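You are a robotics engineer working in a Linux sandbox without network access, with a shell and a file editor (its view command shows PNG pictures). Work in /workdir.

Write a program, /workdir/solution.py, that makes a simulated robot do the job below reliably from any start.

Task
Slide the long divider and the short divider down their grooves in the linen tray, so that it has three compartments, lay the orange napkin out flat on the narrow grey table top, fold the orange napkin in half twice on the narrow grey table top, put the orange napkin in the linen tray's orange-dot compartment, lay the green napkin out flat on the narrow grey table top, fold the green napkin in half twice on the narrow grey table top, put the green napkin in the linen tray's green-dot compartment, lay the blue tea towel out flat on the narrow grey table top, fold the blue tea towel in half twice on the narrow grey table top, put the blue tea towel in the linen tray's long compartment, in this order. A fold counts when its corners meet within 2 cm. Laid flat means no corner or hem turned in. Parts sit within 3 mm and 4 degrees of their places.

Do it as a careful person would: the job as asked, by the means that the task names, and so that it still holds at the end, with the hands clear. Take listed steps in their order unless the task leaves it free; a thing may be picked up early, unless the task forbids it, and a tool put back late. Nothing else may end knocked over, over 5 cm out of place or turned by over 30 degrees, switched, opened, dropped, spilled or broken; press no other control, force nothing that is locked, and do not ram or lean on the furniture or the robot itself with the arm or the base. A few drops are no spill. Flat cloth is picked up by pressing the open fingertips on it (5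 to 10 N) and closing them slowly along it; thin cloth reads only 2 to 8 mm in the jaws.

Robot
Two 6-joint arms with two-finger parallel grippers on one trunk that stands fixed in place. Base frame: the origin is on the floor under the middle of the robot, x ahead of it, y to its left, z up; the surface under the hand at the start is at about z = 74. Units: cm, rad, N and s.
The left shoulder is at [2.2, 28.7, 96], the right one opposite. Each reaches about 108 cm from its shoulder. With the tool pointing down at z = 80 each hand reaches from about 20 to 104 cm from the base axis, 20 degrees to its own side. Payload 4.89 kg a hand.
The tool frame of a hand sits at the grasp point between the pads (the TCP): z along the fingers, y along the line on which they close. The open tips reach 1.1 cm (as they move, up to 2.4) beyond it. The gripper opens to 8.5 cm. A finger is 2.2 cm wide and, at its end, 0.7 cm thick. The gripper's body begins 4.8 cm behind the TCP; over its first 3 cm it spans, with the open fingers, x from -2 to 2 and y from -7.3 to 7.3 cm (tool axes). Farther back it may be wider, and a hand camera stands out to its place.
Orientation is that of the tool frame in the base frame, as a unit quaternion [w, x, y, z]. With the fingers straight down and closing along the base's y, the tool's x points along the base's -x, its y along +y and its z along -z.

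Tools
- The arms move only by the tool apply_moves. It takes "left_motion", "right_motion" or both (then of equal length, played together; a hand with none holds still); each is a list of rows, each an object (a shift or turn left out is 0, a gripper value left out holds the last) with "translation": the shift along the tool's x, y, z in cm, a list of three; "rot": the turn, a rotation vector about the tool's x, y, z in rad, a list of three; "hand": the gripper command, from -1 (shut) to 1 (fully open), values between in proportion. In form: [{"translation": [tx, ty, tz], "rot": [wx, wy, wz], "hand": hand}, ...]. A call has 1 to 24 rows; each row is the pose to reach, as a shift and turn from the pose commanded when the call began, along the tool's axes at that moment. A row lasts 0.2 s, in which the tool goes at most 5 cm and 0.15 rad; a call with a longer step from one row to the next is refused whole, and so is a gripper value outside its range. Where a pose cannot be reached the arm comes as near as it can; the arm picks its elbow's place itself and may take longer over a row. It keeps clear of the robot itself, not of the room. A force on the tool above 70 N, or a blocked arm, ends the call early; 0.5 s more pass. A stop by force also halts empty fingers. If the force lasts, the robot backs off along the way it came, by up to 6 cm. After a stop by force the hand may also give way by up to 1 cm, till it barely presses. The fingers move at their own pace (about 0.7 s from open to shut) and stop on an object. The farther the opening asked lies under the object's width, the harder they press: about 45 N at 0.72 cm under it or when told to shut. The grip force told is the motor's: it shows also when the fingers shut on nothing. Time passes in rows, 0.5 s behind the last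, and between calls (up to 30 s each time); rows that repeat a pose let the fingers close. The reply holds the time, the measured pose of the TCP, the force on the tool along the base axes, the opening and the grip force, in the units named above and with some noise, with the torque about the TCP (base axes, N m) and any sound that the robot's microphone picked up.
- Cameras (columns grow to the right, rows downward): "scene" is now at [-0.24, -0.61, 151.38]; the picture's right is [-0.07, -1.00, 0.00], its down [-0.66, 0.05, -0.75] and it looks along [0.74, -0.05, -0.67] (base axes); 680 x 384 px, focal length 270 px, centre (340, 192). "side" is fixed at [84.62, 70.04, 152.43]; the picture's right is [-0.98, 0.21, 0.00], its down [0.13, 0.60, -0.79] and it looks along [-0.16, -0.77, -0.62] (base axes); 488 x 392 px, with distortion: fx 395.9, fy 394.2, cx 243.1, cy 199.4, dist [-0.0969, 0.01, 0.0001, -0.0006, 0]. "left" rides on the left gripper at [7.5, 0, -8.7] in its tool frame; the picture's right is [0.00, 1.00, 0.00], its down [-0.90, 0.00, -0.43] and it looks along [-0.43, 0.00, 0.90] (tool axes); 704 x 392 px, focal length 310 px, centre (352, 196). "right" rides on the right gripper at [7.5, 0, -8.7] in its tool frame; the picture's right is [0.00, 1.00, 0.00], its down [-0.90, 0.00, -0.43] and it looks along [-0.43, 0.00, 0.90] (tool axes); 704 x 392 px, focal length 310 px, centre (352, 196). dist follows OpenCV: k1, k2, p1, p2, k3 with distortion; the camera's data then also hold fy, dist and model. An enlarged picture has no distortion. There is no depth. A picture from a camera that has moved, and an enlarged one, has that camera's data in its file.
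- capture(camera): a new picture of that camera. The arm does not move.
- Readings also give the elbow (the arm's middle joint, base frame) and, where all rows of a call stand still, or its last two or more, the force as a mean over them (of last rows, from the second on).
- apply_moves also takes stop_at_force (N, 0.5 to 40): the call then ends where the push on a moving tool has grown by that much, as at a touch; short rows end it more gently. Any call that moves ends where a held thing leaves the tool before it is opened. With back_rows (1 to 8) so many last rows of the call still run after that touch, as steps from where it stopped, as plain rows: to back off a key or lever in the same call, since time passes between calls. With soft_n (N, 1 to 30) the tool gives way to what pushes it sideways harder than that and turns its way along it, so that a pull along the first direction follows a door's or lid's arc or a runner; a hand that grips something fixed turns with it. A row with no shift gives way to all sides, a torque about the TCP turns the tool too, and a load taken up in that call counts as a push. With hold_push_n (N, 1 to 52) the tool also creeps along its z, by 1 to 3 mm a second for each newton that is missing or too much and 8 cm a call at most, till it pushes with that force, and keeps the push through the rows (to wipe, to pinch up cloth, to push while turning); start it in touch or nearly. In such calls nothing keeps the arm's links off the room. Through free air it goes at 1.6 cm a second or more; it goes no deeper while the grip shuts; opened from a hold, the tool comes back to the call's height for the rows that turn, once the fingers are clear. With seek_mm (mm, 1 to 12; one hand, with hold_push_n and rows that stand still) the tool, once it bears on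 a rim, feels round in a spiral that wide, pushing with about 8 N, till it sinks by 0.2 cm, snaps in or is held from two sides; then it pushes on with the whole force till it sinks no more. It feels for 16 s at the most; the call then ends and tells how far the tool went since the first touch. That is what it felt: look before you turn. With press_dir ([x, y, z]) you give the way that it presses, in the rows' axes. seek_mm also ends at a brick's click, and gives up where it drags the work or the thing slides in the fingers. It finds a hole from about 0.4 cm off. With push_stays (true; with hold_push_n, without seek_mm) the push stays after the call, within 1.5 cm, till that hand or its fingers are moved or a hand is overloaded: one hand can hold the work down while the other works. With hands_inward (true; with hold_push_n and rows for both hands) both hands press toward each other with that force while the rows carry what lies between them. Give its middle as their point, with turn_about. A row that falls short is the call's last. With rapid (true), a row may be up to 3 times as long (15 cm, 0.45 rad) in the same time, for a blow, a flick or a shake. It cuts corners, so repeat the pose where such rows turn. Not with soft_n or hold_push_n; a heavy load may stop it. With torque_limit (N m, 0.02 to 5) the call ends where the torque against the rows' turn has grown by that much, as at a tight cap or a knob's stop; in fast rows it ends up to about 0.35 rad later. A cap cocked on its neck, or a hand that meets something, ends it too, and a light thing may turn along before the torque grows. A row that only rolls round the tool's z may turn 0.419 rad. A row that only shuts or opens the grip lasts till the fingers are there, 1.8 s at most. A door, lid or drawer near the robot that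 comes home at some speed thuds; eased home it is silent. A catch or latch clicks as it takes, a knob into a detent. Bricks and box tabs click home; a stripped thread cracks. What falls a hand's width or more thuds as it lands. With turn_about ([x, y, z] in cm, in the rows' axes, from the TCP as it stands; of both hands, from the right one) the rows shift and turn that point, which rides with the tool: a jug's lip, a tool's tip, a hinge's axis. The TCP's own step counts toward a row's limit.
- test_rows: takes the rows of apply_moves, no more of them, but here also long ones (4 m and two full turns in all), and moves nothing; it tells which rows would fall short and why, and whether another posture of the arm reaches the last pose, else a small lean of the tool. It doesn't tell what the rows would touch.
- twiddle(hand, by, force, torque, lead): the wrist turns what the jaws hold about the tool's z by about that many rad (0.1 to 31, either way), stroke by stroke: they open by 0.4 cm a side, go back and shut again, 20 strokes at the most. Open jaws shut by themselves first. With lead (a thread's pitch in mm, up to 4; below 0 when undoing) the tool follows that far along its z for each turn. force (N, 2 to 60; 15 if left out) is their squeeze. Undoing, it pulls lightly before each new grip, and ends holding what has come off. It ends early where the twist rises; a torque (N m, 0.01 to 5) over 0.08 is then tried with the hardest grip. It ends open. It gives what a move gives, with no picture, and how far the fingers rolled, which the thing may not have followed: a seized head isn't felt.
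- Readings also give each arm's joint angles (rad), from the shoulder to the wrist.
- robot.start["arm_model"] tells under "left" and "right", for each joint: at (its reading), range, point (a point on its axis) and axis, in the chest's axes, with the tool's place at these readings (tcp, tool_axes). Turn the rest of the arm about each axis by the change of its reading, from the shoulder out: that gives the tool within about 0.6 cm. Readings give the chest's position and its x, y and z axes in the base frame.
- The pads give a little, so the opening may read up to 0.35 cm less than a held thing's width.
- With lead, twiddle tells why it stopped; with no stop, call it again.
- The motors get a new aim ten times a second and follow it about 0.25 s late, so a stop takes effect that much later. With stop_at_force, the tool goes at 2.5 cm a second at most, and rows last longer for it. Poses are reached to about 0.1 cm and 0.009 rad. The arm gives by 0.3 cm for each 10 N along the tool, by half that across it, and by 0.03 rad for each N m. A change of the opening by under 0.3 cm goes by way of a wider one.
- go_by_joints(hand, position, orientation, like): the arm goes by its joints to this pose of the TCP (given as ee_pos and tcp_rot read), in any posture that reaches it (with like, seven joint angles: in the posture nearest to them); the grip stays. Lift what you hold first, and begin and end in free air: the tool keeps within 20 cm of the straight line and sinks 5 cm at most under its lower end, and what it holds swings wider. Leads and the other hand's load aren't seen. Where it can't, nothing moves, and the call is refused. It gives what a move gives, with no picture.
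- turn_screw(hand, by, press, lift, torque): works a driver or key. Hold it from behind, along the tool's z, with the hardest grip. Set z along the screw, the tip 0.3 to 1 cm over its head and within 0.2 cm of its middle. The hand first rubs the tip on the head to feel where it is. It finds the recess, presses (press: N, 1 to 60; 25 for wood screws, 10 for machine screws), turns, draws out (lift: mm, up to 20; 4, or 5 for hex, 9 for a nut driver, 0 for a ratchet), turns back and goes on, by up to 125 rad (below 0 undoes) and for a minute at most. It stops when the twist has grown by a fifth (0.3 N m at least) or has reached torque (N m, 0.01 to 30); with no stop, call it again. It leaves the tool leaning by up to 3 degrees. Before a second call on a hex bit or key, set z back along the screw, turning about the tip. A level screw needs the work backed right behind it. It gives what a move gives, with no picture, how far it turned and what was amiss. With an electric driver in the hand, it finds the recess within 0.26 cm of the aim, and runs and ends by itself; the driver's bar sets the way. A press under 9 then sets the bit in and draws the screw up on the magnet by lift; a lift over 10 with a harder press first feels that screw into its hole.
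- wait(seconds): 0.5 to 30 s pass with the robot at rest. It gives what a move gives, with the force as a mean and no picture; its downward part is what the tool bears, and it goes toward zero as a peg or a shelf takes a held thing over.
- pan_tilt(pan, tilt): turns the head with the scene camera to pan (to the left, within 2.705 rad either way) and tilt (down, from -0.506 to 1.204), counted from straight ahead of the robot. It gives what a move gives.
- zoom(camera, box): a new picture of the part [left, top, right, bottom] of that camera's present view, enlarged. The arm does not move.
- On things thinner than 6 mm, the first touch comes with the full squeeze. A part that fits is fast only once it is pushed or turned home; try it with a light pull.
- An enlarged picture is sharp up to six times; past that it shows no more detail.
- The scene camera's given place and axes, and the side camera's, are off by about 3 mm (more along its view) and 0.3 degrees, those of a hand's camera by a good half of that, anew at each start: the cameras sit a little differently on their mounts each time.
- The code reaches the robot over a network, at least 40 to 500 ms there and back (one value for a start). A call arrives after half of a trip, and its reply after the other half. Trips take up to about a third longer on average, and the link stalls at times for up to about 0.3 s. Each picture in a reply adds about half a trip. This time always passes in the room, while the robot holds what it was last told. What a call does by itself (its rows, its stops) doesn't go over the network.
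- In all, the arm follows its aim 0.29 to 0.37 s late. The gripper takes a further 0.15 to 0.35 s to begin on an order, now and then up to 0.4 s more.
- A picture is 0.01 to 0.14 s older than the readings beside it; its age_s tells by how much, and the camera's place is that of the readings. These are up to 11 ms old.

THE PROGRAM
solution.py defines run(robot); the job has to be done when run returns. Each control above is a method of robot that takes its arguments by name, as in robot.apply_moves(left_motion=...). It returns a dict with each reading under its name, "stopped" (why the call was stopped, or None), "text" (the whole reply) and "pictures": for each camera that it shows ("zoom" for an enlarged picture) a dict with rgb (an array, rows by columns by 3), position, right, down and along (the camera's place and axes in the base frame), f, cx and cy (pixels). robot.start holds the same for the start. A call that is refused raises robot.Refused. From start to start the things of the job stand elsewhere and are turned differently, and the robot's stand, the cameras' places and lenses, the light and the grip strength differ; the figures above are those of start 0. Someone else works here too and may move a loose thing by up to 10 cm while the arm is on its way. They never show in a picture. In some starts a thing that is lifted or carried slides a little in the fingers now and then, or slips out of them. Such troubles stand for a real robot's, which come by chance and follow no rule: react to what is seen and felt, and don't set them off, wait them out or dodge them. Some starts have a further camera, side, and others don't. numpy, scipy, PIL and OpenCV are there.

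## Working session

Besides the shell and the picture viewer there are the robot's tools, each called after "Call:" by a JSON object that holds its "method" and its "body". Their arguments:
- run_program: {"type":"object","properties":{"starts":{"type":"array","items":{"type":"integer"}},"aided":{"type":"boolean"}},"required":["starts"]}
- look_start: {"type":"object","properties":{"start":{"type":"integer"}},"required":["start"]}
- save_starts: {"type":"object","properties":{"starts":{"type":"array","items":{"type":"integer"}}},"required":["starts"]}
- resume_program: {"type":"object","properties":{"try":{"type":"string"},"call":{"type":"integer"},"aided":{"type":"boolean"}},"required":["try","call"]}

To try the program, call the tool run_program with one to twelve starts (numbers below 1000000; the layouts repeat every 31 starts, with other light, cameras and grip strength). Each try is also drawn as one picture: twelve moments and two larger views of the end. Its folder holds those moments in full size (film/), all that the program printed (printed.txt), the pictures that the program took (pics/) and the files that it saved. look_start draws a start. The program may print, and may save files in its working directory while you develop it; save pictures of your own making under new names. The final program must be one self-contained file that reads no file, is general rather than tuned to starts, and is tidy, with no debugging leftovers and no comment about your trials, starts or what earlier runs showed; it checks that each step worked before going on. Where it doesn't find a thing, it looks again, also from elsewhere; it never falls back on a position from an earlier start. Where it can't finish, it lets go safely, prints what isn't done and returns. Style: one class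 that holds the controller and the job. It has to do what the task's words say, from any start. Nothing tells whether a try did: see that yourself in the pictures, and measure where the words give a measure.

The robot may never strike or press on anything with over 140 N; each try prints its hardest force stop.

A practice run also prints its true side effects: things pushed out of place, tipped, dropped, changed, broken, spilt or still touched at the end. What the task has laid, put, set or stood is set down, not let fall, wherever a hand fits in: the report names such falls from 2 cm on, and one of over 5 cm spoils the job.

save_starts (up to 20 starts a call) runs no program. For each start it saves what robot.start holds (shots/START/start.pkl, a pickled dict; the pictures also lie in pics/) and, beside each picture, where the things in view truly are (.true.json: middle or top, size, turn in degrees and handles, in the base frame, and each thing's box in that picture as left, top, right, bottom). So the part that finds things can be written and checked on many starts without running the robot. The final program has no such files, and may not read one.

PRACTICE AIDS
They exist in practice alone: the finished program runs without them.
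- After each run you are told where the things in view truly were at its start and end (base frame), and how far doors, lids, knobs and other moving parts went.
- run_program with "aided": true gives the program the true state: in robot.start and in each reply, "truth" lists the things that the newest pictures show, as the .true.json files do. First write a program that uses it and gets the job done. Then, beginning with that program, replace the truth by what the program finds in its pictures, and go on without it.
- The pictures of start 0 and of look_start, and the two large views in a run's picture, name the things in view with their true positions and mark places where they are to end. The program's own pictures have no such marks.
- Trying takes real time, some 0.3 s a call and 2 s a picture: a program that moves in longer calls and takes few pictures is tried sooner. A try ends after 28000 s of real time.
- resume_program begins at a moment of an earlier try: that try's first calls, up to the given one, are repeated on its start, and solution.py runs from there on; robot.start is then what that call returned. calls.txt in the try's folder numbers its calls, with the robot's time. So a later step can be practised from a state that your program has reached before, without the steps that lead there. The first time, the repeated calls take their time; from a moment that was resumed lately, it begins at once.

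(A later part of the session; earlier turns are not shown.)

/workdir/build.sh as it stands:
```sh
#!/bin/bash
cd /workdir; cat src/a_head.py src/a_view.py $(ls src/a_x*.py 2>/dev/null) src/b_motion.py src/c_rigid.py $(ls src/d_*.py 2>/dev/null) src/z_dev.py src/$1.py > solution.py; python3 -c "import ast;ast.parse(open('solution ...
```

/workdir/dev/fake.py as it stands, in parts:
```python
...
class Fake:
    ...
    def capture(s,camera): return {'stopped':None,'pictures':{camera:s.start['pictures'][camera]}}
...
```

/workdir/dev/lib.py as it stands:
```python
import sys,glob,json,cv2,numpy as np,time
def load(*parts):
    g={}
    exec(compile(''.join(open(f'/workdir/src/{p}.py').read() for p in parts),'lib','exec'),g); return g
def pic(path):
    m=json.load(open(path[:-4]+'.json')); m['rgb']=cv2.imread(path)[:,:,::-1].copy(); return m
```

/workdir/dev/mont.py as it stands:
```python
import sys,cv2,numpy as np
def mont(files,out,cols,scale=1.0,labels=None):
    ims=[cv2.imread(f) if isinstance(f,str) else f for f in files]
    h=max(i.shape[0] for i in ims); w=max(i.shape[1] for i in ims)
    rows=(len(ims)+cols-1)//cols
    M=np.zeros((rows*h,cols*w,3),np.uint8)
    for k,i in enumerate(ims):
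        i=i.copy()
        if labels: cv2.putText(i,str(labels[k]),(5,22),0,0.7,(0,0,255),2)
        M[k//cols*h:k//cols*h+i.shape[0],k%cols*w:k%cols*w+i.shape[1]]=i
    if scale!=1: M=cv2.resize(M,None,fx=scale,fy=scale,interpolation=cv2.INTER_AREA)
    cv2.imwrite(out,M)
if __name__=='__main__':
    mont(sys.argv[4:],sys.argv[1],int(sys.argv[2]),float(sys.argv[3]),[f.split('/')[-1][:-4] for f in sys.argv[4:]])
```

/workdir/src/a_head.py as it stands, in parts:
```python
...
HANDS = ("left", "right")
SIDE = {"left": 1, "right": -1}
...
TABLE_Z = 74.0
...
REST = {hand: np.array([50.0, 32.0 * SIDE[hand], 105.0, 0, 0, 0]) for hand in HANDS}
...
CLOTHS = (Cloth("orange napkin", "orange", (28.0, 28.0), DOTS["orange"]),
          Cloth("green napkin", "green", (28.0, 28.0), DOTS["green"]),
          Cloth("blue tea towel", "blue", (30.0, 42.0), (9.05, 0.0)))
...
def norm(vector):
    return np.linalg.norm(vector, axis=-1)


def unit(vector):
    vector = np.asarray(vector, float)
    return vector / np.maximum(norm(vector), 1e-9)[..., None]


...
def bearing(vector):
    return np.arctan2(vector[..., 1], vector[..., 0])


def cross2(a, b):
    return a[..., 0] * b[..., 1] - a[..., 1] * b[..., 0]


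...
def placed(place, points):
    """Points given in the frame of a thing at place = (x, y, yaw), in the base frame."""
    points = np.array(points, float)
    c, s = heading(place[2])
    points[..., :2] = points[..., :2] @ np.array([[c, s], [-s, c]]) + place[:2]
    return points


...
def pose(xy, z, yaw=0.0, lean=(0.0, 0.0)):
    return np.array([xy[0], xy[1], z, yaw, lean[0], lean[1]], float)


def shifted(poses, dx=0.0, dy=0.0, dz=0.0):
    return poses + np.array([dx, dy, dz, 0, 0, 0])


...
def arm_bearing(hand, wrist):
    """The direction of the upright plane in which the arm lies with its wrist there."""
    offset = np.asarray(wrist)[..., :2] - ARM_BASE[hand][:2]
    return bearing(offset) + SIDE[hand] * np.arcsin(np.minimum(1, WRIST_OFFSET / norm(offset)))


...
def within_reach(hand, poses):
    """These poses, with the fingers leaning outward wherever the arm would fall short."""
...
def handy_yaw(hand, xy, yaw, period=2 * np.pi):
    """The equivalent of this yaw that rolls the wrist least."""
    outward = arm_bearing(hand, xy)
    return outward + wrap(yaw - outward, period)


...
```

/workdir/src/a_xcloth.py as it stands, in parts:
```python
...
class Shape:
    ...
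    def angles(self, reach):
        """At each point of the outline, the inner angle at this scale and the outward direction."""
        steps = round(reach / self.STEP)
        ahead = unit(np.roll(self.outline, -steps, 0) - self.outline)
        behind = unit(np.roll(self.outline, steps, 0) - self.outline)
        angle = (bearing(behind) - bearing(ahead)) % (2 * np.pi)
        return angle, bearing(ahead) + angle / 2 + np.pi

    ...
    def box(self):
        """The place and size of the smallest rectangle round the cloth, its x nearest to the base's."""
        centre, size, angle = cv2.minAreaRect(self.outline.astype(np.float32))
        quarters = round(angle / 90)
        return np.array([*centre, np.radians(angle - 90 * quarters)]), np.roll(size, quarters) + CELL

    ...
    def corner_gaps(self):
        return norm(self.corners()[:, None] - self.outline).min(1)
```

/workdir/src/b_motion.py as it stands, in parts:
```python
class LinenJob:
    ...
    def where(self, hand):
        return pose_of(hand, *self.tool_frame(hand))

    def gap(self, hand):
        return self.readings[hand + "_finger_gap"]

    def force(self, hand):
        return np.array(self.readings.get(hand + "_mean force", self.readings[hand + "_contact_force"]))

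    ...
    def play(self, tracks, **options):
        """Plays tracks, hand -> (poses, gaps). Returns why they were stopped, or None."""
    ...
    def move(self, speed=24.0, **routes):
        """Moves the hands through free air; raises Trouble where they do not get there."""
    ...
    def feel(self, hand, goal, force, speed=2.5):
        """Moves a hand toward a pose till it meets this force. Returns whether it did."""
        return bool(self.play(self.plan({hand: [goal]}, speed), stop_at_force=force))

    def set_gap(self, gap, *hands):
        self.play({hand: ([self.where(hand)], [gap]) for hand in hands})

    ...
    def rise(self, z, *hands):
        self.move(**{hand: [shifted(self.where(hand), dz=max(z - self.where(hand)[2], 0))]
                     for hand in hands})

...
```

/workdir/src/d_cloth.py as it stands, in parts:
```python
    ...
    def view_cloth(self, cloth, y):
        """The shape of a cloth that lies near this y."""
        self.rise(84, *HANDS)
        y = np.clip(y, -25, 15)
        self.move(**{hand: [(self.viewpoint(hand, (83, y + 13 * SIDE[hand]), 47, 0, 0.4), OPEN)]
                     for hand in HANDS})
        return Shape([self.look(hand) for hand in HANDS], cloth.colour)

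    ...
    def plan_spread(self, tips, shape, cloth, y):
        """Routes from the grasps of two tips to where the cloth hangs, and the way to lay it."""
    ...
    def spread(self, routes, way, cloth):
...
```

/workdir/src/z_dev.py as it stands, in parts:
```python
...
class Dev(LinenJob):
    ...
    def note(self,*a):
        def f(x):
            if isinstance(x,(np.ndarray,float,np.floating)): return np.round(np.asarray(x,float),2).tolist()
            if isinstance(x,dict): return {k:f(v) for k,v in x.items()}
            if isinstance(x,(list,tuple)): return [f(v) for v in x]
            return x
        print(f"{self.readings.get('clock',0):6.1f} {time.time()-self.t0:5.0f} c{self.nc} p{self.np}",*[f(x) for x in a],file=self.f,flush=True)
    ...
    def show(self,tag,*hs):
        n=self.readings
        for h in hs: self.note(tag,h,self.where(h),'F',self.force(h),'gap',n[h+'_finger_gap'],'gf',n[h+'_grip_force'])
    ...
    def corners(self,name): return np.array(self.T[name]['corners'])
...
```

View /tmp/m.png

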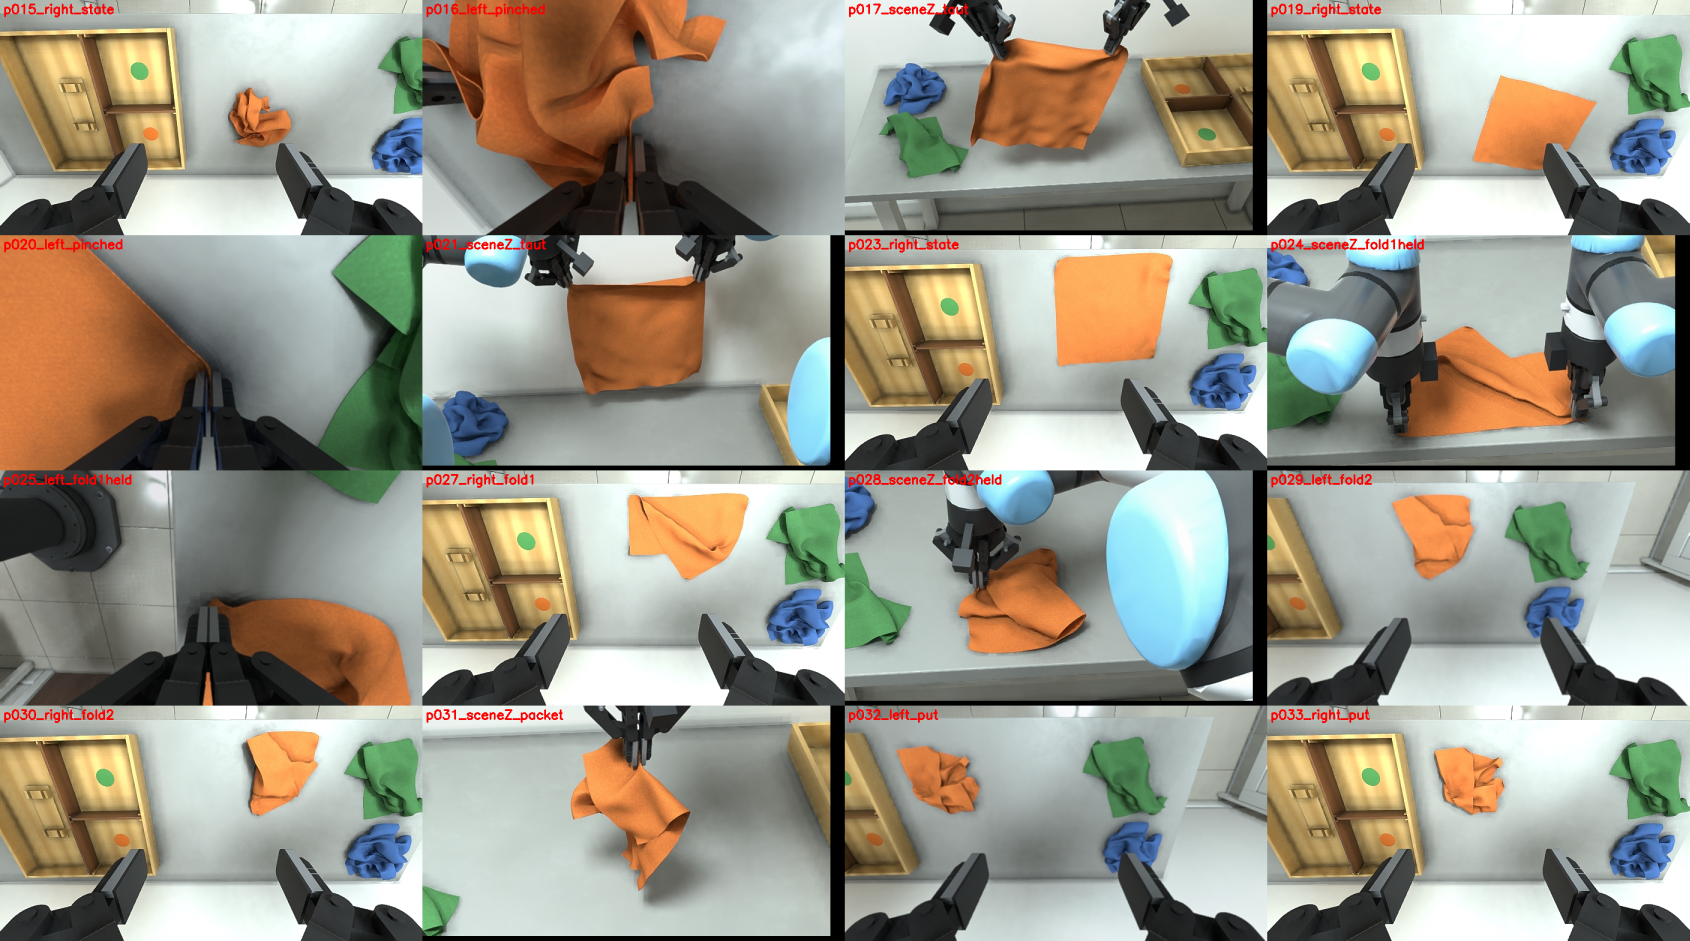

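```bash
cd /workdir; python3 dev/mont.py /tmp/m.png 4 0.6 runs/009_start4/p0{14,16,17,18,20,21,22,24,25,26,28,29,30,32,33}*.png; python3 dev/mont.py /tmp/m2.png 4 0.6 runs/009_start2/p0{14,16,17,18,20,21,22}*.png runs/009_start8/p0{16,17,18,20,21,22,24}*.png runs/009_start14/p0{23,24}*.png
```

```text
(no output)
```

View /tmp/m.png

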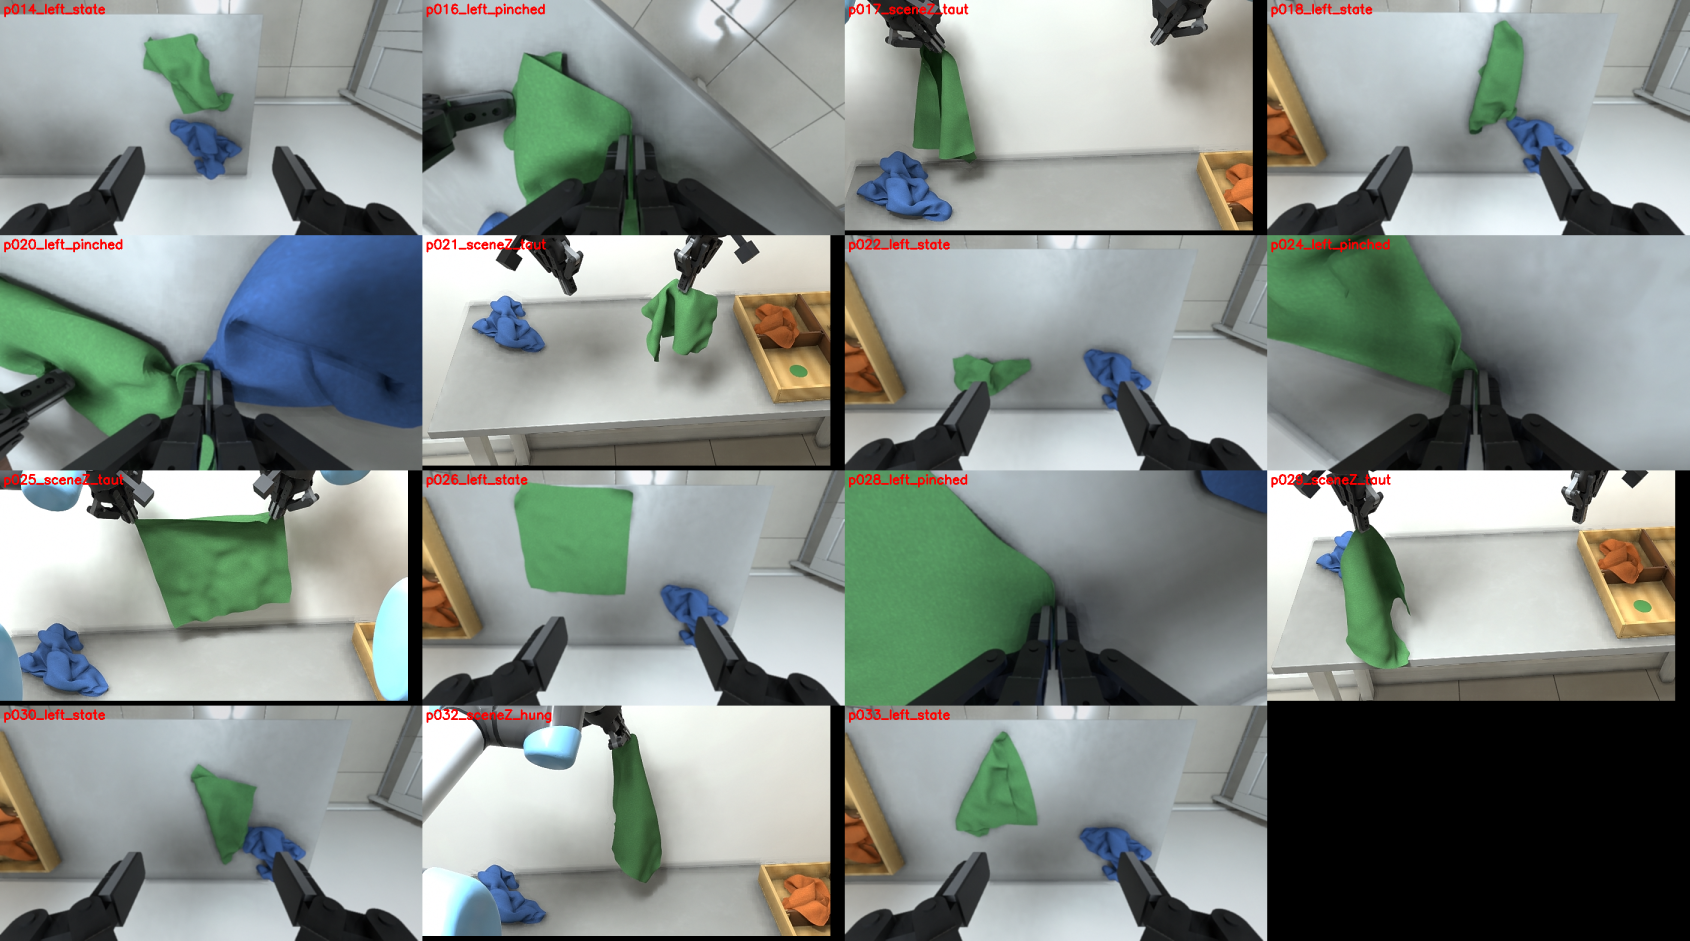

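View /tmp/m2.png

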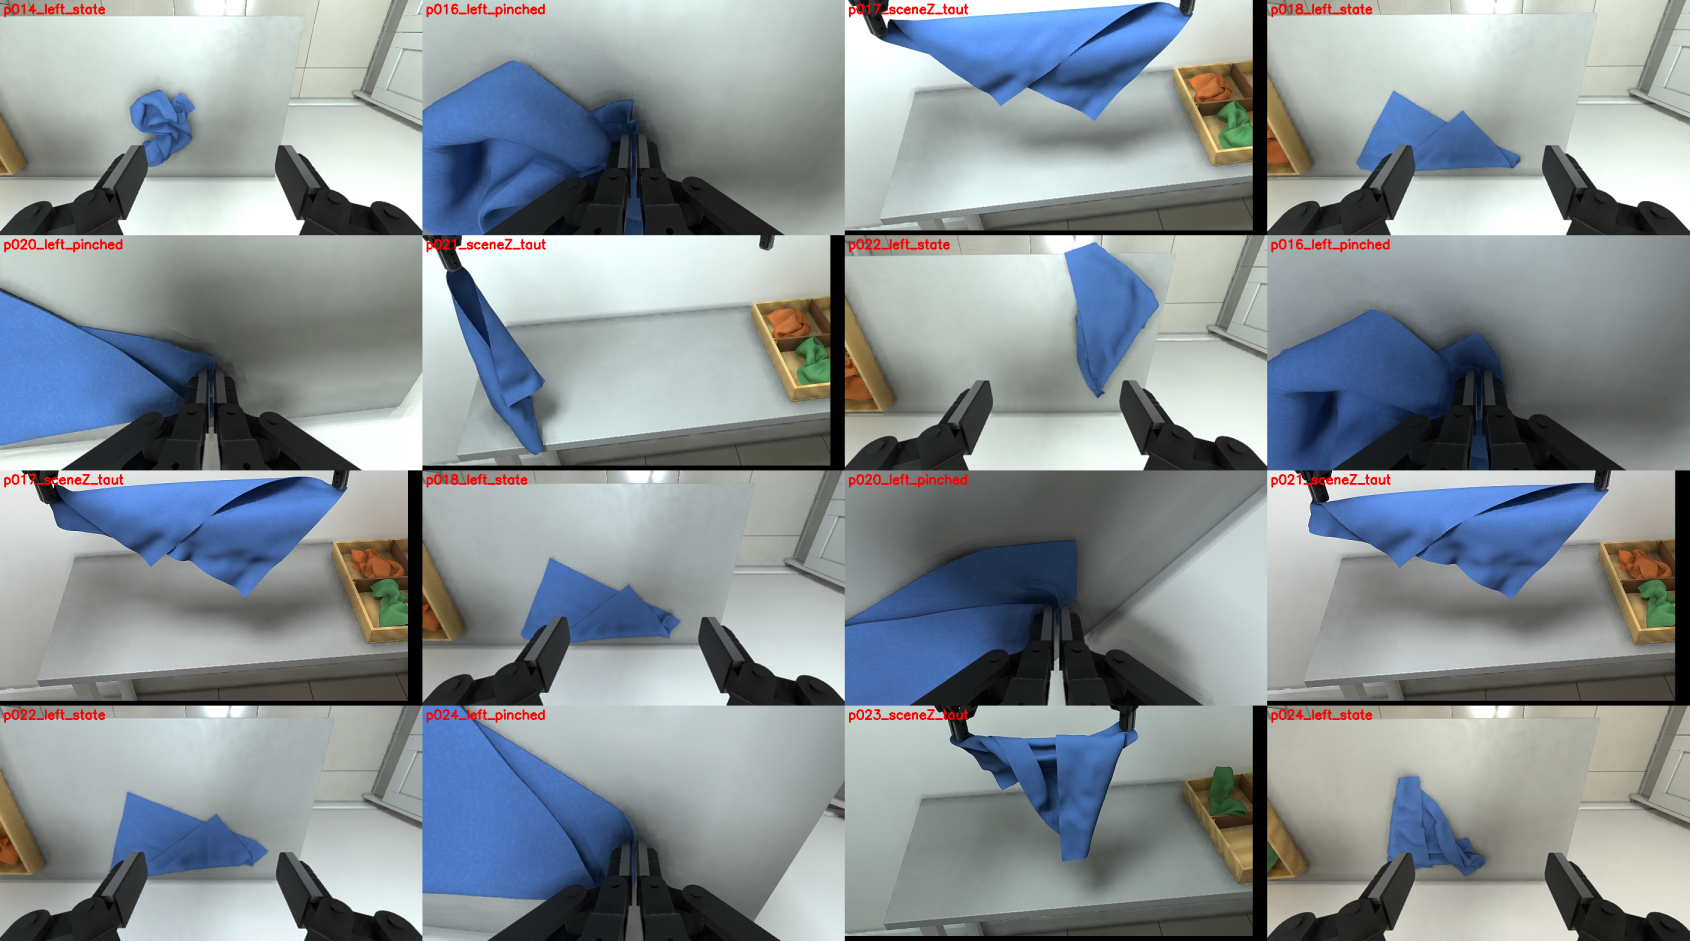

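```bash
cd /workdir; ls runs | cut -c1-3 | sort | uniq -c; grep -n "def pinch" -A22 src/base1.py; for r in 002 003 004 005; do for d in runs/${r}_*; do echo "== $d"; cat $d/log.txt $d/printed.txt 2>/dev/null | grep -i -E "gap" | cut -c1-170 | head -5; done; done | head -120
```

```text
      1 003
      4 004
     12 005
     10 006
     12 007
      9 008
     12 009
123:    def pinch(self,spots,gap=4.0,push=7,closing=3,above=8):
124-        """spots: hand -> (xy, yaw)"""
125-        g1={}; 
126-        for h,(p,yaw) in spots.items():
127-            tip=xyz(p,TABLE); R=self.lean(h,tip+[0,0,3],yaw)
128-            lift=0.7+1.1*abs(R[2,0])
129-            q=tip+[0,0,lift]-2.2*R[:,2]
130-            g1[h]=[(q+[0,0,above],R,gap),(q,R,gap)]
131-        self.move(**g1)
132-        paths={h:[(*self.pose(h),gap)]*3+[(*self.pose(h),gap*(1-k/closing)) for k in range(1,closing+1)] for h in spots}
133-        self.play(paths,hold_push_n=push)
134-        self.show('pinched',*spots)
135-    def corners(self,name): return np.array(self.T[name]['corners'])
136-    def rest(self,h): return ([52,38*SIDE[h],105],down(0),8.5)
137-    def overhead(self,h,c,height=48):
138-        yaw=0. if h=='left' else 0.3
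139-        R=down(yaw,-0.2)
140-        along=R@np.array([-0.43,0,0.9]); cam=xyz(c,TABLE)-along*height/abs(along[2])
141-        return (cam-R@np.array([7.5,0,-8.7]),R,8.5)
== runs/002_*
== runs/003_start0
['stopped', 'text', 'clock', 'left_ee_pos', 'left_tcp_rot', 'left_contact_force', 'left_moment', 'left_finger_gap', 'left_grip_force', 'left_joint angles', 'left_elbow', 
left_finger_gap: 8.51
right_finger_gap: 8.5
left_finger_gap: 8.51
right_finger_gap: 6.06
== runs/004_start1
left [78.01, 32.45, 76.36] F [-1.4, -0.5, 1.9] gap 4.04 gf 0.1
left [77.98, 32.4, 76.54] F [2.0, -0.7, 6.1] gap 0.12 gf 31.8
left [72.14, 15.02, 121.77] F [-0.4, 0.0, 0.3] gap 0.08 gf 30.6
== runs/004_start11
left [77.8, 27.54, 76.4] F [-0.3, -0.2, 2.0] gap 3.99 gf 0.8
left [77.83, 27.49, 76.53] F [-1.0, 0.1, 6.5] gap 0.0 gf 28.7
left [72.01, 14.7, 121.63] F [-0.6, -0.1, 0.3] gap 0.0 gf 28.6
== runs/004_start3
left [77.82, 32.35, 76.4] F [-0.4, -0.3, 0.6] gap 4.0 gf 0.3
left [77.85, 32.4, 76.53] F [0.2, -0.3, 6.4] gap 0.2 gf 21.3
left [71.98, 14.9, 121.76] F [0.4, 0.2, 0.3] gap 0.16 gf 20.4
== runs/004_start9
left [77.92, 32.6, 76.41] F [-0.3, 0.1, 1.7] gap 3.99 gf 0.0
left [77.95, 32.61, 76.56] F [0.4, -0.4, 6.0] gap 0.06 gf 30.5
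left [71.96, 14.94, 121.64] F [-0.2, -0.5, 0.2] gap 0.06 gf 29.6
== runs/005_start0
  10.0    37 pinched left [74.53, 22.86, 76.67] F [0.4, 0.6, 5.9] gap 0.45 gf 7.7
  23.1   107 pinched left [88.24, 5.3, 77.35] F [0.3, -1.9, 12.2] gap 0.61 gf 31.8
  33.9   168 pinched right [85.83, -17.91, 76.62] F [1.9, -0.4, 8.3] gap 0.16 gf 44.6
  44.8   221 low left [76.29, 14.74, 109.9] F [0.1, 0.1, -0.5] gap 0.19 gf 44.1
  68.6   321 side right [73.48, 5.14, 104.26] F [-0.4, -0.3, -0.1] gap 0.22 gf 44.7
== runs/005_start1
   7.5    35 pinched left [88.22, 5.35, 77.16] F [0.7, -2.4, 8.6] gap 0.79 gf 18.2
  18.1    98 pinched left [74.43, 22.94, 76.62] F [-2.0, -0.4, 5.6] gap 0.0 gf 26.3
  24.8   113 low right [71.21, 23.51, 81.71] F [0.3, -1.1, -1.8] gap 7.08 gf 1.0
  47.5   163 side left [63.05, 23.54, 75.76] F [-11.4, -7.4, 23.4] gap 0.26 gf 5.1
  53.9   189 two left [95.86, 46.06, 133.55] F [0.4, 0.6, -0.7] gap 0.26 gf 5.4
== runs/005_start10
   7.2    35 pinched left [88.48, 5.63, 77.0] F [1.9, -0.9, 8.0] gap 0.81 gf 28.8
  19.7   112 pinched left [74.79, 22.86, 76.69] F [0.7, -1.8, 6.1] gap 0.16 gf 1.6
  30.8   137 low right [63.07, 23.3, 75.9] F [0.8, 0.3, 1.7] gap 0.2 gf 37.0
  55.1   229 side left [71.6, 13.72, 102.86] F [-0.6, -0.3, 0.2] gap 0.15 gf 36.8
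  59.1   246 two left [96.22, 30.43, 102.13] F [0.1, 0.3, -0.6] gap 0.15 gf 36.5
== runs/005_start13
   7.1    26 pinched left [74.76, 22.68, 76.72] F [0.4, 3.2, 9.0] gap 0.92 gf 34.0
  23.3   112 pinched left [88.12, 5.24, 77.01] F [-0.1, 1.2, 7.0] gap 0.46 gf 11.7
  30.4   155 low right [81.12, -1.28, 81.52] F [0.4, -1.3, 0.0] gap 6.98 gf 0.1
  57.9   216 side left [64.75, 29.29, 76.25] F [-0.6, 0.5, -0.2] gap 0.26 gf 36.1
  64.4   256 two left [91.28, 46.65, 143.64] F [0.3, 0.5, -0.4] gap 0.26 gf 35.2
== runs/005_start14
   8.3    32 pinched left [74.67, 22.84, 76.7] F [0.4, 2.0, 6.1] gap 0.35 gf 13.7
  21.4    92 pinched left [88.19, 5.2, 77.22] F [0.3, -2.2, 7.3] gap 0.45 gf 31.0
  36.3   161 pinched right [82.42, -20.54, 76.58] F [-1.4, 1.2, 9.0] gap 0.45 gf 4.9
  47.4   212 low left [83.64, 15.79, 109.48] F [0.4, 0.0, 0.1] gap 0.03 gf 24.3
== runs/005_start16
   8.2    38 pinched left [88.2, 5.34, 77.02] F [1.7, -1.8, 8.4] gap 0.78 gf 18.2
  19.0    98 pinched left [74.41, 22.75, 76.68] F [-1.3, 0.4, 6.8] gap 0.16 gf 24.7
  34.9   195 low right [81.92, 12.51, 107.34] F [-0.8, -0.7, 0.2] gap 0.6 gf 9.6
== runs/005_start17
   6.7    20 pinched left [74.59, 22.72, 76.68] F [0.2, -0.8, 6.4] gap 1.23 gf 22.2
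  19.1    78 pinched left [88.07, 5.29, 76.99] F [0.9, 0.9, 6.6] gap 0.34 gf 23.2
  25.9   133 low right [87.52, 4.09, 82.52] F [-1.3, -1.2, 2.4] gap 7.04 gf 0.1
== runs/005_start2
   7.6    24 pinched left [74.65, 22.95, 76.68] F [0.1, -0.9, 6.6] gap 0.24 gf 20.8
  25.4   116 pinched left [88.53, 5.37, 76.77] F [1.2, -1.6, 7.5] gap 0.51 gf 5.8
  32.9   164 low right [83.37, -0.29, 82.93] F [0.4, -0.2, 0.9] gap 7.01 gf 0.1
  63.5   234 side left [65.94, 17.92, 75.97] F [1.6, 0.3, 11.4] gap 0.69 gf 21.0
  70.1   277 two left [90.71, 45.23, 144.31] F [-0.5, 0.6, 0.6] gap 0.18 gf 20.7
== runs/005_start3
   7.7    22 pinched left [74.44, 22.8, 76.7] F [-0.5, -1.6, 8.7] gap 1.23 gf 18.0
  21.7    93 pinched left [88.09, 5.33, 76.89] F [1.3, 0.2, 6.9] gap 1.07 gf 19.9
  35.1   168 pinched right [82.93, -18.26, 76.62] F [-1.8, -0.2, 7.1] gap 0.33 gf 5.7
  45.9   223 low left [68.44, 7.9, 113.4] F [0.0, 0.7, 0.4] gap 0.13 gf 20.9
== runs/005_start4
   9.0    44 pinched left [88.25, 5.13, 76.89] F [-1.1, 0.7, 8.2] gap 0.81 gf 19.3
  17.4   100 pinched left [74.76, 22.44, 76.68] F [-0.7, -1.3, 7.2] gap 0.14 gf 22.7
  28.4   148 low right [82.64, 1.2, 107.2] F [-1.1, -0.2, 0.4] gap 0.13 gf 22.8
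== runs/005_start7
  11.5    45 pinched left [74.21, 22.79, 76.66] F [0.1, 1.0, 5.6] gap 0.32 gf 4.6
  28.7   132 pinched left [88.28, 5.61, 76.82] F [1.9, 0.6, 5.6] gap 0.26 gf 8.2
  37.6   189 low right [85.05, 6.36, 83.38] F [-1.2, -0.7, 4.7] gap 7.04 gf 0.0
== runs/005_start8
  10.2    39 pinched left [74.8, 22.57, 76.69] F [0.8, -0.5, 5.8] gap 0.65 gf 3.9
  25.2   111 pinched left [88.11, 5.42, 77.13] F [0.3, -1.0, 9.0] gap 0.62 gf 22.9
  39.2   186 pinched right [87.58, -15.96, 76.61] F [-1.4, -0.8, 6.9] gap 0.29 gf 4.4
  52.5   256 low left [84.19, 5.74, 109.87] F [-2.0, -0.3, 0.2] gap 0.21 gf 32.2
  79.9   377 side right [70.79, 1.96, 108.27] F [0.8, -0.4, -0.2] gap 0.14 gf 31.7
```

```bash
cd /workdir; sed -n 66,100p runs/009_start0/calls.txt | cut -c1-400
```

```text
66 134.5 s apply_moves
67 149.3 s apply_moves
68 150.4 s apply_moves
69 151.6 s wait
70 152.7 s wait
71 153.9 s wait
72 155.1 s wait
73 155.2 s capture
74 159.6 s apply_moves
75 162.9 s apply_moves
76 163.2 s zoom
77 167.3 s apply_moves
78 169.0 s apply_moves
79 170.3 s apply_moves
80 172.7 s apply_moves
81 172.9 s capture
82 173.2 s capture
83 176.3 s apply_moves
84 189.1 s apply_moves
85 190.1 s apply_moves
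86 191.3 s wait
87 192.5 s wait
88 193.7 s wait
89 194.8 s wait
90 195.0 s capture
91 198.7 s apply_moves
92 200.0 s apply_moves
93 200.2 s zoom
94 204.2 s apply_moves
95 205.8 s apply_moves
96 207.0 s apply_moves
97 209.2 s apply_moves
98 209.3 s capture
99 209.7 s capture
100 213.6 s apply_moves
```

```bash
cd /workdir; cat > solution.py <<'E'
import time
def run(robot):
    t=time.time()
    for k in range(4): robot.capture(camera='left')
    print(round(t%10000),round(time.time()%10000), list(robot.start['pictures']), 'truth' in robot.start)
E
```

```text
(no output)
```

Call:
{"method": "resume_program", "body": {"try": "009_start0", "call": 3, "aided": true}}

```text
start 0: the program ran to its end; ended at 6 s after 4 calls; force stops 0; side effects: none; picture: runs/010_start0/film.png
truly, at the start (base frame, cm): linen tray middle [81.7, -57.0, 76.5], turned -89.0 degrees; long divider middle [66.7, -13.8, 76.9], turned 1.0 degrees; short divider middle [70.4, -13.7, 76.9], turned 1.0 degrees; orange napkin middle [85.6, -17.9, 76.0]; narrow grey table top top [83.3, -27.0, 74.0], turned -90.0 degrees; linen tray's orange-dot compartment top [90.5, -47.4, 74.6], turned -89.0 degrees; green napkin middle [74.5, 22.8, 75.8]; linen tray's green-dot compartment top [72.6, -47.7, 74.6], turned -89.0 degrees; blue tea towel middle [88.2, 5.3, 76.0]; linen tray's long compartment top [81.9, -66.1, 74.6], turned -89.0 degrees; divider stand middle [68.7, -13.7, 74.8], turned 1.0 degrees
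truly, at the end (base frame, cm): linen tray middle [81.7, -57.0, 76.5], turned -89.0 degrees; long divider middle [66.7, -13.8, 76.9], turned 1.0 degrees; short divider middle [70.4, -13.7, 76.9], turned 1.0 degrees; orange napkin middle [85.6, -17.9, 76.0]; narrow grey table top top [83.3, -27.0, 74.0], turned -90.0 degrees; linen tray's orange-dot compartment top [90.5, -47.4, 74.6], turned -89.0 degrees; green napkin middle [74.5, 22.8, 75.8]; linen tray's green-dot compartment top [72.6, -47.7, 74.6], turned -89.0 degrees; blue tea towel middle [88.2, 5.3, 76.0]; linen tray's long compartment top [81.9, -66.1, 74.6], turned -89.0 degrees; divider stand middle [68.7, -13.7, 74.8], turned 1.0 degrees
5153 5157 ['left'] True
```

Call:
{"method": "resume_program", "body": {"try": "009_start4", "call": 3, "aided": true}}

```text
start 4: the program ran to its end; ended at 5 s after 4 calls; force stops 0; side effects: none; picture: runs/011_start4/film.png
truly, at the start (base frame, cm): linen tray middle [81.3, -57.6, 76.5], turned -89.0 degrees; long divider middle [66.3, -10.3, 76.9], turned -13.0 degrees; short divider middle [69.9, -11.1, 76.9], turned -13.0 degrees; orange napkin middle [87.8, -17.8, 76.0]; narrow grey table top top [83.3, -27.0, 74.0], turned -90.0 degrees; linen tray's orange-dot compartment top [90.1, -48.0, 74.6], turned -89.0 degrees; green napkin middle [74.5, 22.8, 75.8]; linen tray's green-dot compartment top [72.2, -48.2, 74.6], turned -89.0 degrees; blue tea towel middle [88.2, 5.3, 76.0]; linen tray's long compartment top [81.4, -66.6, 74.6], turned -89.0 degrees; divider stand middle [68.3, -10.7, 74.8], turned -13.0 degrees
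truly, at the end (base frame, cm): linen tray middle [81.3, -57.6, 76.5], turned -89.0 degrees; long divider middle [66.3, -10.3, 76.9], turned -13.0 degrees; short divider middle [69.9, -11.1, 76.9], turned -13.0 degrees; orange napkin middle [87.8, -17.8, 76.0]; narrow grey table top top [83.3, -27.0, 74.0], turned -90.0 degrees; linen tray's orange-dot compartment top [90.1, -48.0, 74.6], turned -89.0 degrees; green napkin middle [74.5, 22.8, 75.8]; linen tray's green-dot compartment top [72.2, -48.2, 74.6], turned -89.0 degrees; blue tea towel middle [88.2, 5.3, 76.0]; linen tray's long compartment top [81.4, -66.6, 74.6], turned -89.0 degrees; divider stand middle [68.3, -10.7, 74.8], turned -13.0 degrees
5211 5216 ['left'] True
```

```bash
cd /workdir; cat > src/e7.py <<'E'
import os
rng=np.random.default_rng(int.from_bytes(os.urandom(4),'little'))
def tip_rise(gap): return 5.68-np.sqrt(32.66-(gap/2-0.6)**2)
def pinch2(b,grasps,gaps,push,style):
    b.move(**{h:[(shifted(g,dz=6),gaps[h]),shifted(g,dz=0.8)] for h,g in grasps.items()})
    t=b.readings['clock']
    if style==0:
        b.play({h:([b.where(h)]*8,[gaps[h]]*4+list(np.linspace(gaps[h],0,5)[1:])) for h in grasps},hold_push_n=push)
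    else:
        b.play({h:([b.where(h)]*2,[gaps[h]]*2) for h in grasps},hold_push_n=push)
        b.show('pressed',*grasps)
        n=int(max(gaps.values())/(0.35 if style==1 else 1.0))
        tr={}
        for h in grasps:
            gs=list(np.linspace(gaps[h],0,n+1)[1:])+[0,0,0]
            tr[h]=([shifted(b.where(h),dz=tip_rise(gaps[h])-tip_rise(g)) for g in gs],gs)
        if b.play(tr): b.set_gap(0,*grasps)
    b.show(f"pinch {b.readings['clock']-t:.1f}",*grasps)
def pinch_retry(self,grasps,gap,push=7):
    pinch2(self,grasps,{h:gap for h in grasps},push,1)
    for k in range(2):
        bad=[h for h in grasps if self.gap(h)<0.09]
        if not bad: break
        self.set_gap(gap,*bad)
        for h in bad: grasps[h]=shifted(grasps[h],*(unit(self.mid-grasps[h][:2])*0.8))
        pinch2(self,{h:grasps[h] for h in bad},{h:gap+1 for h in bad},push,1)
Dev.pinch=pinch_retry
def heap(b,hand,c,goal):
    g=within_reach(hand,pose(c,TABLE_Z+0.3,arm_bearing(hand,np.array(c))))
    b.move(**{hand:[(shifted(g,dz=10),6),shifted(g,dz=1.5)]}); b.feel(hand,g,5); b.set_gap(0,hand)
    put=pose(goal,TABLE_Z+14,arm_bearing(hand,np.array(goal)))
    b.move(**{hand:[shifted(g,dz=24),shifted(put,dz=10),put,(put,6),shifted(put,dz=8)]})
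def state(b,h):
    n=b.readings; return dict(gap=n[h+'_finger_gap'],gf=n[h+'_grip_force'],F=b.force(h).tolist(),at=b.where(h).round(2).tolist())
def run(robot):
    b=Dev(robot)
    blue=b.layout in (16,17); cloth=CLOTHS[2 if blue else 1]
    b.inset=2.0; b.pinch_gap=4.5; b.slant=np.pi/4; b.hang=42 if blue else 32; b.pull=2.5; b.pull_speed=2.5; b.unpinch=0
    out=open('tests.jsonl','w')
    try:
        tray=np.array(b.T['linen tray']['centre'][:2]); C={c.colour:np.array(b.T[c.name]['centre'][:2]) for c in CLOTHS}
        b.move(left=[shifted(REST['left'],dy=12)])
        if blue:
            s=b.T['divider stand']; place=np.array([*s['centre'][:2],np.radians(s['yaw'])])
            take=pose(placed(place,(0,4.6)),TABLE_Z+0.1,handy_yaw('right',place,place[2]+np.pi/2,np.pi))
            b.move(right=[(shifted(take,dz=10),8.5),take]); b.set_gap(0,'right')
            put=pose(tray+[-4,4.6],TABLE_Z+5.3,take[3])
            b.move(right=[shifted(take,dz=8),shifted(put,dz=3),put]); b.set_gap(8.5,'right'); b.rise(95,'right')
            heap(b,'right',C['orange'],tray+[9,8]); heap(b,'right',C['green'],tray+[9,-8]); y=0
        else:
            heap(b,'right',C['blue'],tray); y=19
        at=C[cloth.colour][1]; flat=False
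        for it in range(6):
            b.tag='state'; shape=b.view_cloth(cloth,at); at=y; b.tag=''; b.mid=shape.centre
            K=b.corners(cloth.name); place,size=shape.box()
            b.note('STATE',it,shape.area,size,shape.corner_gaps(),K)
            if shape.area>0.9*size.prod() and size.min()>24 and (size[1]>size[0]-3): flat=True; break
            if time.time()-b.t0>800: break
            tips=shape.tips()
            d=norm(np.array([t.xy for t in tips])[:,None]-K[:,:2]); who=d.argmin(1); true=d.min(1)<1.6
            pairs=[]
            for i,j in combinations(range(len(tips)),2):
                dist=norm(tips[i].xy-tips[j].xy)
                sc=2*(int(true[i])+int(true[j]))-0.5*(tips[i].angles[1]+tips[j].angles[1])+dist/25
                if true[i] and true[j]:
                    if (who[i]-who[j])%2==0: continue
                    sc+=1
                if dist>12: pairs.append((sc,i,j))
            for sc,i,j in sorted(pairs,reverse=True)[:12]:
                plan=b.plan_spread((tips[i],tips[j]),shape,cloth,y)
                if plan:
                    b.note('spread',i,j,int(true[i]),int(true[j]),plan[1])
                    try: b.spread(*plan,cloth)
                    except Trouble as e: b.note('TROUBLE',e); b.set_gap(5,*HANDS)
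                    break
        cyc=0
        while flat and time.time()-b.t0<1000:
            cyc+=1
            K=b.corners(cloth.name); mid=K[:,:2].mean(0); o=np.argsort(K[:,0]); pair=o[:2] if cyc%2 else o[2:]
            pair=pair[np.argsort(-K[pair,1])]
            style=int(rng.choice([0,1,1,1,2,2])); push=int(rng.choice([5,9])); again=int(rng.integers(2)); rel=int(rng.integers(3))
            R={}; grasps={}; gaps={}
            for h,i in zip(HANDS,pair):
                inward=unit(unit(K[(i+1)%4,:2]-K[i,:2])+unit(K[i-1,:2]-K[i,:2]))
                th=int(rng.choice([90,90,45,-45,0])); inset=float(rng.choice({90:(1.5,2.3,3.1),0:(1,2,3)}.get(th,(2.2,3.1,4.0)))); gaps[h]=float(rng.choice([3,4.5,6]))
                spot=K[i,:2]+inward*inset
                side=np.sign(cross2(inward,np.array([0,-SIDE[h]])))
                grasps[h]=within_reach(h,pose(spot,TABLE_Z,handy_yaw(h,spot,bearing(inward)+side*np.radians(th)-np.pi/2,np.pi)))
                R[h]=dict(cloth=cloth.colour,cyc=cyc,hand=h,i=int(i),th=th,inset=inset,open=gaps[h],style=style,push=push,again=again,rel=rel,K0=K[i].tolist(),inward=inward.tolist(),lean=float(norm(grasps[h][4:])),sides=[float(norm(K[(i+1)%4]-K[i])),float(norm(K[i-1]-K[i]))])
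            def rec(tag):
                K=b.corners(cloth.name)
                for h in HANDS: R[h][tag]=dict(state(b,h),K=K[R[h]['i']].tolist())
            try:
                b.note('TEST',cyc,style,push,again,rel,[(R[h]['th'],R[h]['inset'],R[h]['open']) for h in HANDS])
                t=b.readings['clock']; pinch2(b,grasps,gaps,push,style); rec('pinch')
                if again:
                    b.play({h:([b.where(h)]*2,[b.gap(h)+0.45,0]) for h in HANDS}); rec('squeeze')
                dx=2*np.sign(mid[0]-K[pair,0].mean())
                s1=b.play(b.plan({h:[shifted(grasps[h],dx=dx,dz=6)] for h in HANDS},12)); rec('lift')
                b.tag=f'lift{cyc}'; b.peek(0,0,'left')
                s2=b.play(b.plan({h:[shifted(grasps[h],dx=dx,dy=2.2*SIDE[h],dz=6)] for h in HANDS},2.5),stop_at_force=6) if min(b.gap(h) for h in HANDS)>0.07 else 'no'; rec('pull')
                b.play(b.plan({h:[shifted(grasps[h],dz=2),shifted(grasps[h],dz=0.5)] for h in HANDS},12)); rec('down')
                if rel==1:
                    b.play({h:([b.where(h)]*2,[None]*2) for h in HANDS},hold_push_n=2)
                    tr={}
                    for h in HANDS:
                        gs=np.linspace(0,gaps[h]+0.5,8)[1:]; tr[h]=([shifted(b.where(h),dz=-tip_rise(g)) for g in gs],list(gs))
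                    b.play(tr)
                else: b.play({h:([b.where(h)],[gaps[h]+0.5]) for h in HANDS})
                routes={}
                for h in HANDS:
                    o=-np.array(R[h]['inward'])*(4 if rel==2 else 0); g=grasps[h]
                    routes[h]=[shifted(g,*o,0.5 if rel==2 else 2),shifted(g,*o,9)]
                b.move(**routes); rec('after')
                b.tag=f'after{cyc}'; b.peek(0,0,'left'); b.peek(0,0,'right')
                if cyc%2==0: b.peek([*mid,74],22)
                for h in HANDS: R[h].update(s1=s1,s2=s2,p=b.np); print(json.dumps(R[h]),file=out,flush=True)
            except Trouble as e:
                b.note('TROUBLE',e); b.set_gap(5,*HANDS); b.rise(84,*HANDS)
    except Exception:
        b.note(traceback.format_exc())
E
./build.sh e7; cat /tmp/t.py; cat dev/fake.py | head -60
```

```text
import sys; sys.path.insert(0,'/workdir/dev')
import fake,importlib.util,os,numpy as np,glob
sp=importlib.util.spec_from_file_location('sol','/workdir/solution.py'); m=importlib.util.module_from_spec(sp); sp.loader.exec_module(m)
os.makedirs('/tmp/fake',exist_ok=True); os.chdir('/tmp/fake')
from lib import pic
for k in (0,1,2,3):
    f=fake.Fake(k)
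    P={h:pic(glob.glob(f'/workdir/runs/007_start{k}/p00{n}*.png')[0]) for h,n in (('left',1),('right',2))}
    f.start['pictures'].update(P)
    m.Dev.fit_divider=lambda *a:None; m.Dev.carry_stand=lambda *a:None; m.Dev.locate_stand=lambda *a:None; m.View.hide_spheres=lambda *a:None
    m.run(f); print(os.popen("grep -vE 'pinch|hang|taut|laid|TRUTH|tray' log.txt | cut -c1-250 | grep -vE 'tips|STATE|stretched'| head -4; grep -A22 Traceback log.txt | tail -4").read())
f=fake.Fake(3); f.start["pictures"].update(P); b=m.Dev(f); b.pinch_gap=4
sh=b.view_cloth(m.CLOTHS[1],0); sh.box=lambda:(np.array([80,-5,0.05]),np.array([28.,28]))
b.view_cloth=lambda *a:sh
for v in range(4): m.fold_test(b,m.CLOTHS[1],sh,-5,v)
"""A kinematic stand-in for the robot, to catch slips in the code before a real try."""
import pickle,json,glob,numpy as np,os,sys,importlib.util
from scipy.spatial.transform import Rotation as Rot
class Fake:
    class Refused(Exception): pass
    def __init__(s,k):
        s.start=pickle.load(open(f'/workdir/shots/{k}/start.pkl','rb'))
        th={}
        for f in glob.glob(f'/workdir/shots/{k}/pics/*.true.json'):
            for t in json.load(open(f))['things']: th[t['name']]=t
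        s.start['truth']=list(th.values()); s.r={k:v for k,v in s.start.items() if k!='pictures'}
    def apply_moves(s,**kw):
        s.r=dict(s.r)
        for h in ('left','right'):
            rows=kw.get(h+'_motion')
            if not rows: continue
            assert 1<=len(rows)<=24
            R=Rot.from_quat(np.roll(s.r[h+'_tcp_rot'],-1)); p=np.array(s.r[h+'_ee_pos'])
            s.r[h+'_ee_pos']=(p+R.apply(rows[-1]['translation'])).tolist(); s.r[h+'_tcp_rot']=np.roll((R*Rot.from_rotvec(rows[-1]['rot'])).as_quat(),1).tolist()
            for r in rows:
                if 'hand' in r: s.r[h+'_finger_gap']=max(0.15,(r['hand']+1)*4.25); s.r[h+'_grip_force']=30*(r['hand']<-0.9)
            n=len(rows)
        s.r['clock']+=0.2*n+0.8
        return s.r
    def wait(s,seconds): return s.r
    def pan_tilt(s,**k): return s.r
    def capture(s,camera): return {'stopped':None,'pictures':{camera:s.start['pictures'][camera]}}
    def zoom(s,camera,box): return {'stopped':None,'pictures':{'zoom':s.start['pictures'][camera]}}
if __name__=='__main__':
    sp=importlib.util.spec_from_file_location('sol','/workdir/solution.py'); m=importlib.util.module_from_spec(sp); sp.loader.exec_module(m)
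    os.makedirs('/tmp/fake',exist_ok=True); os.chdir('/tmp/fake')
    for k in map(int,sys.argv[1:]):
        for f in glob.glob('p*'): os.remove(f)
        f=Fake(k); m.run(f); print(k,'ok',f.r['clock'])
```

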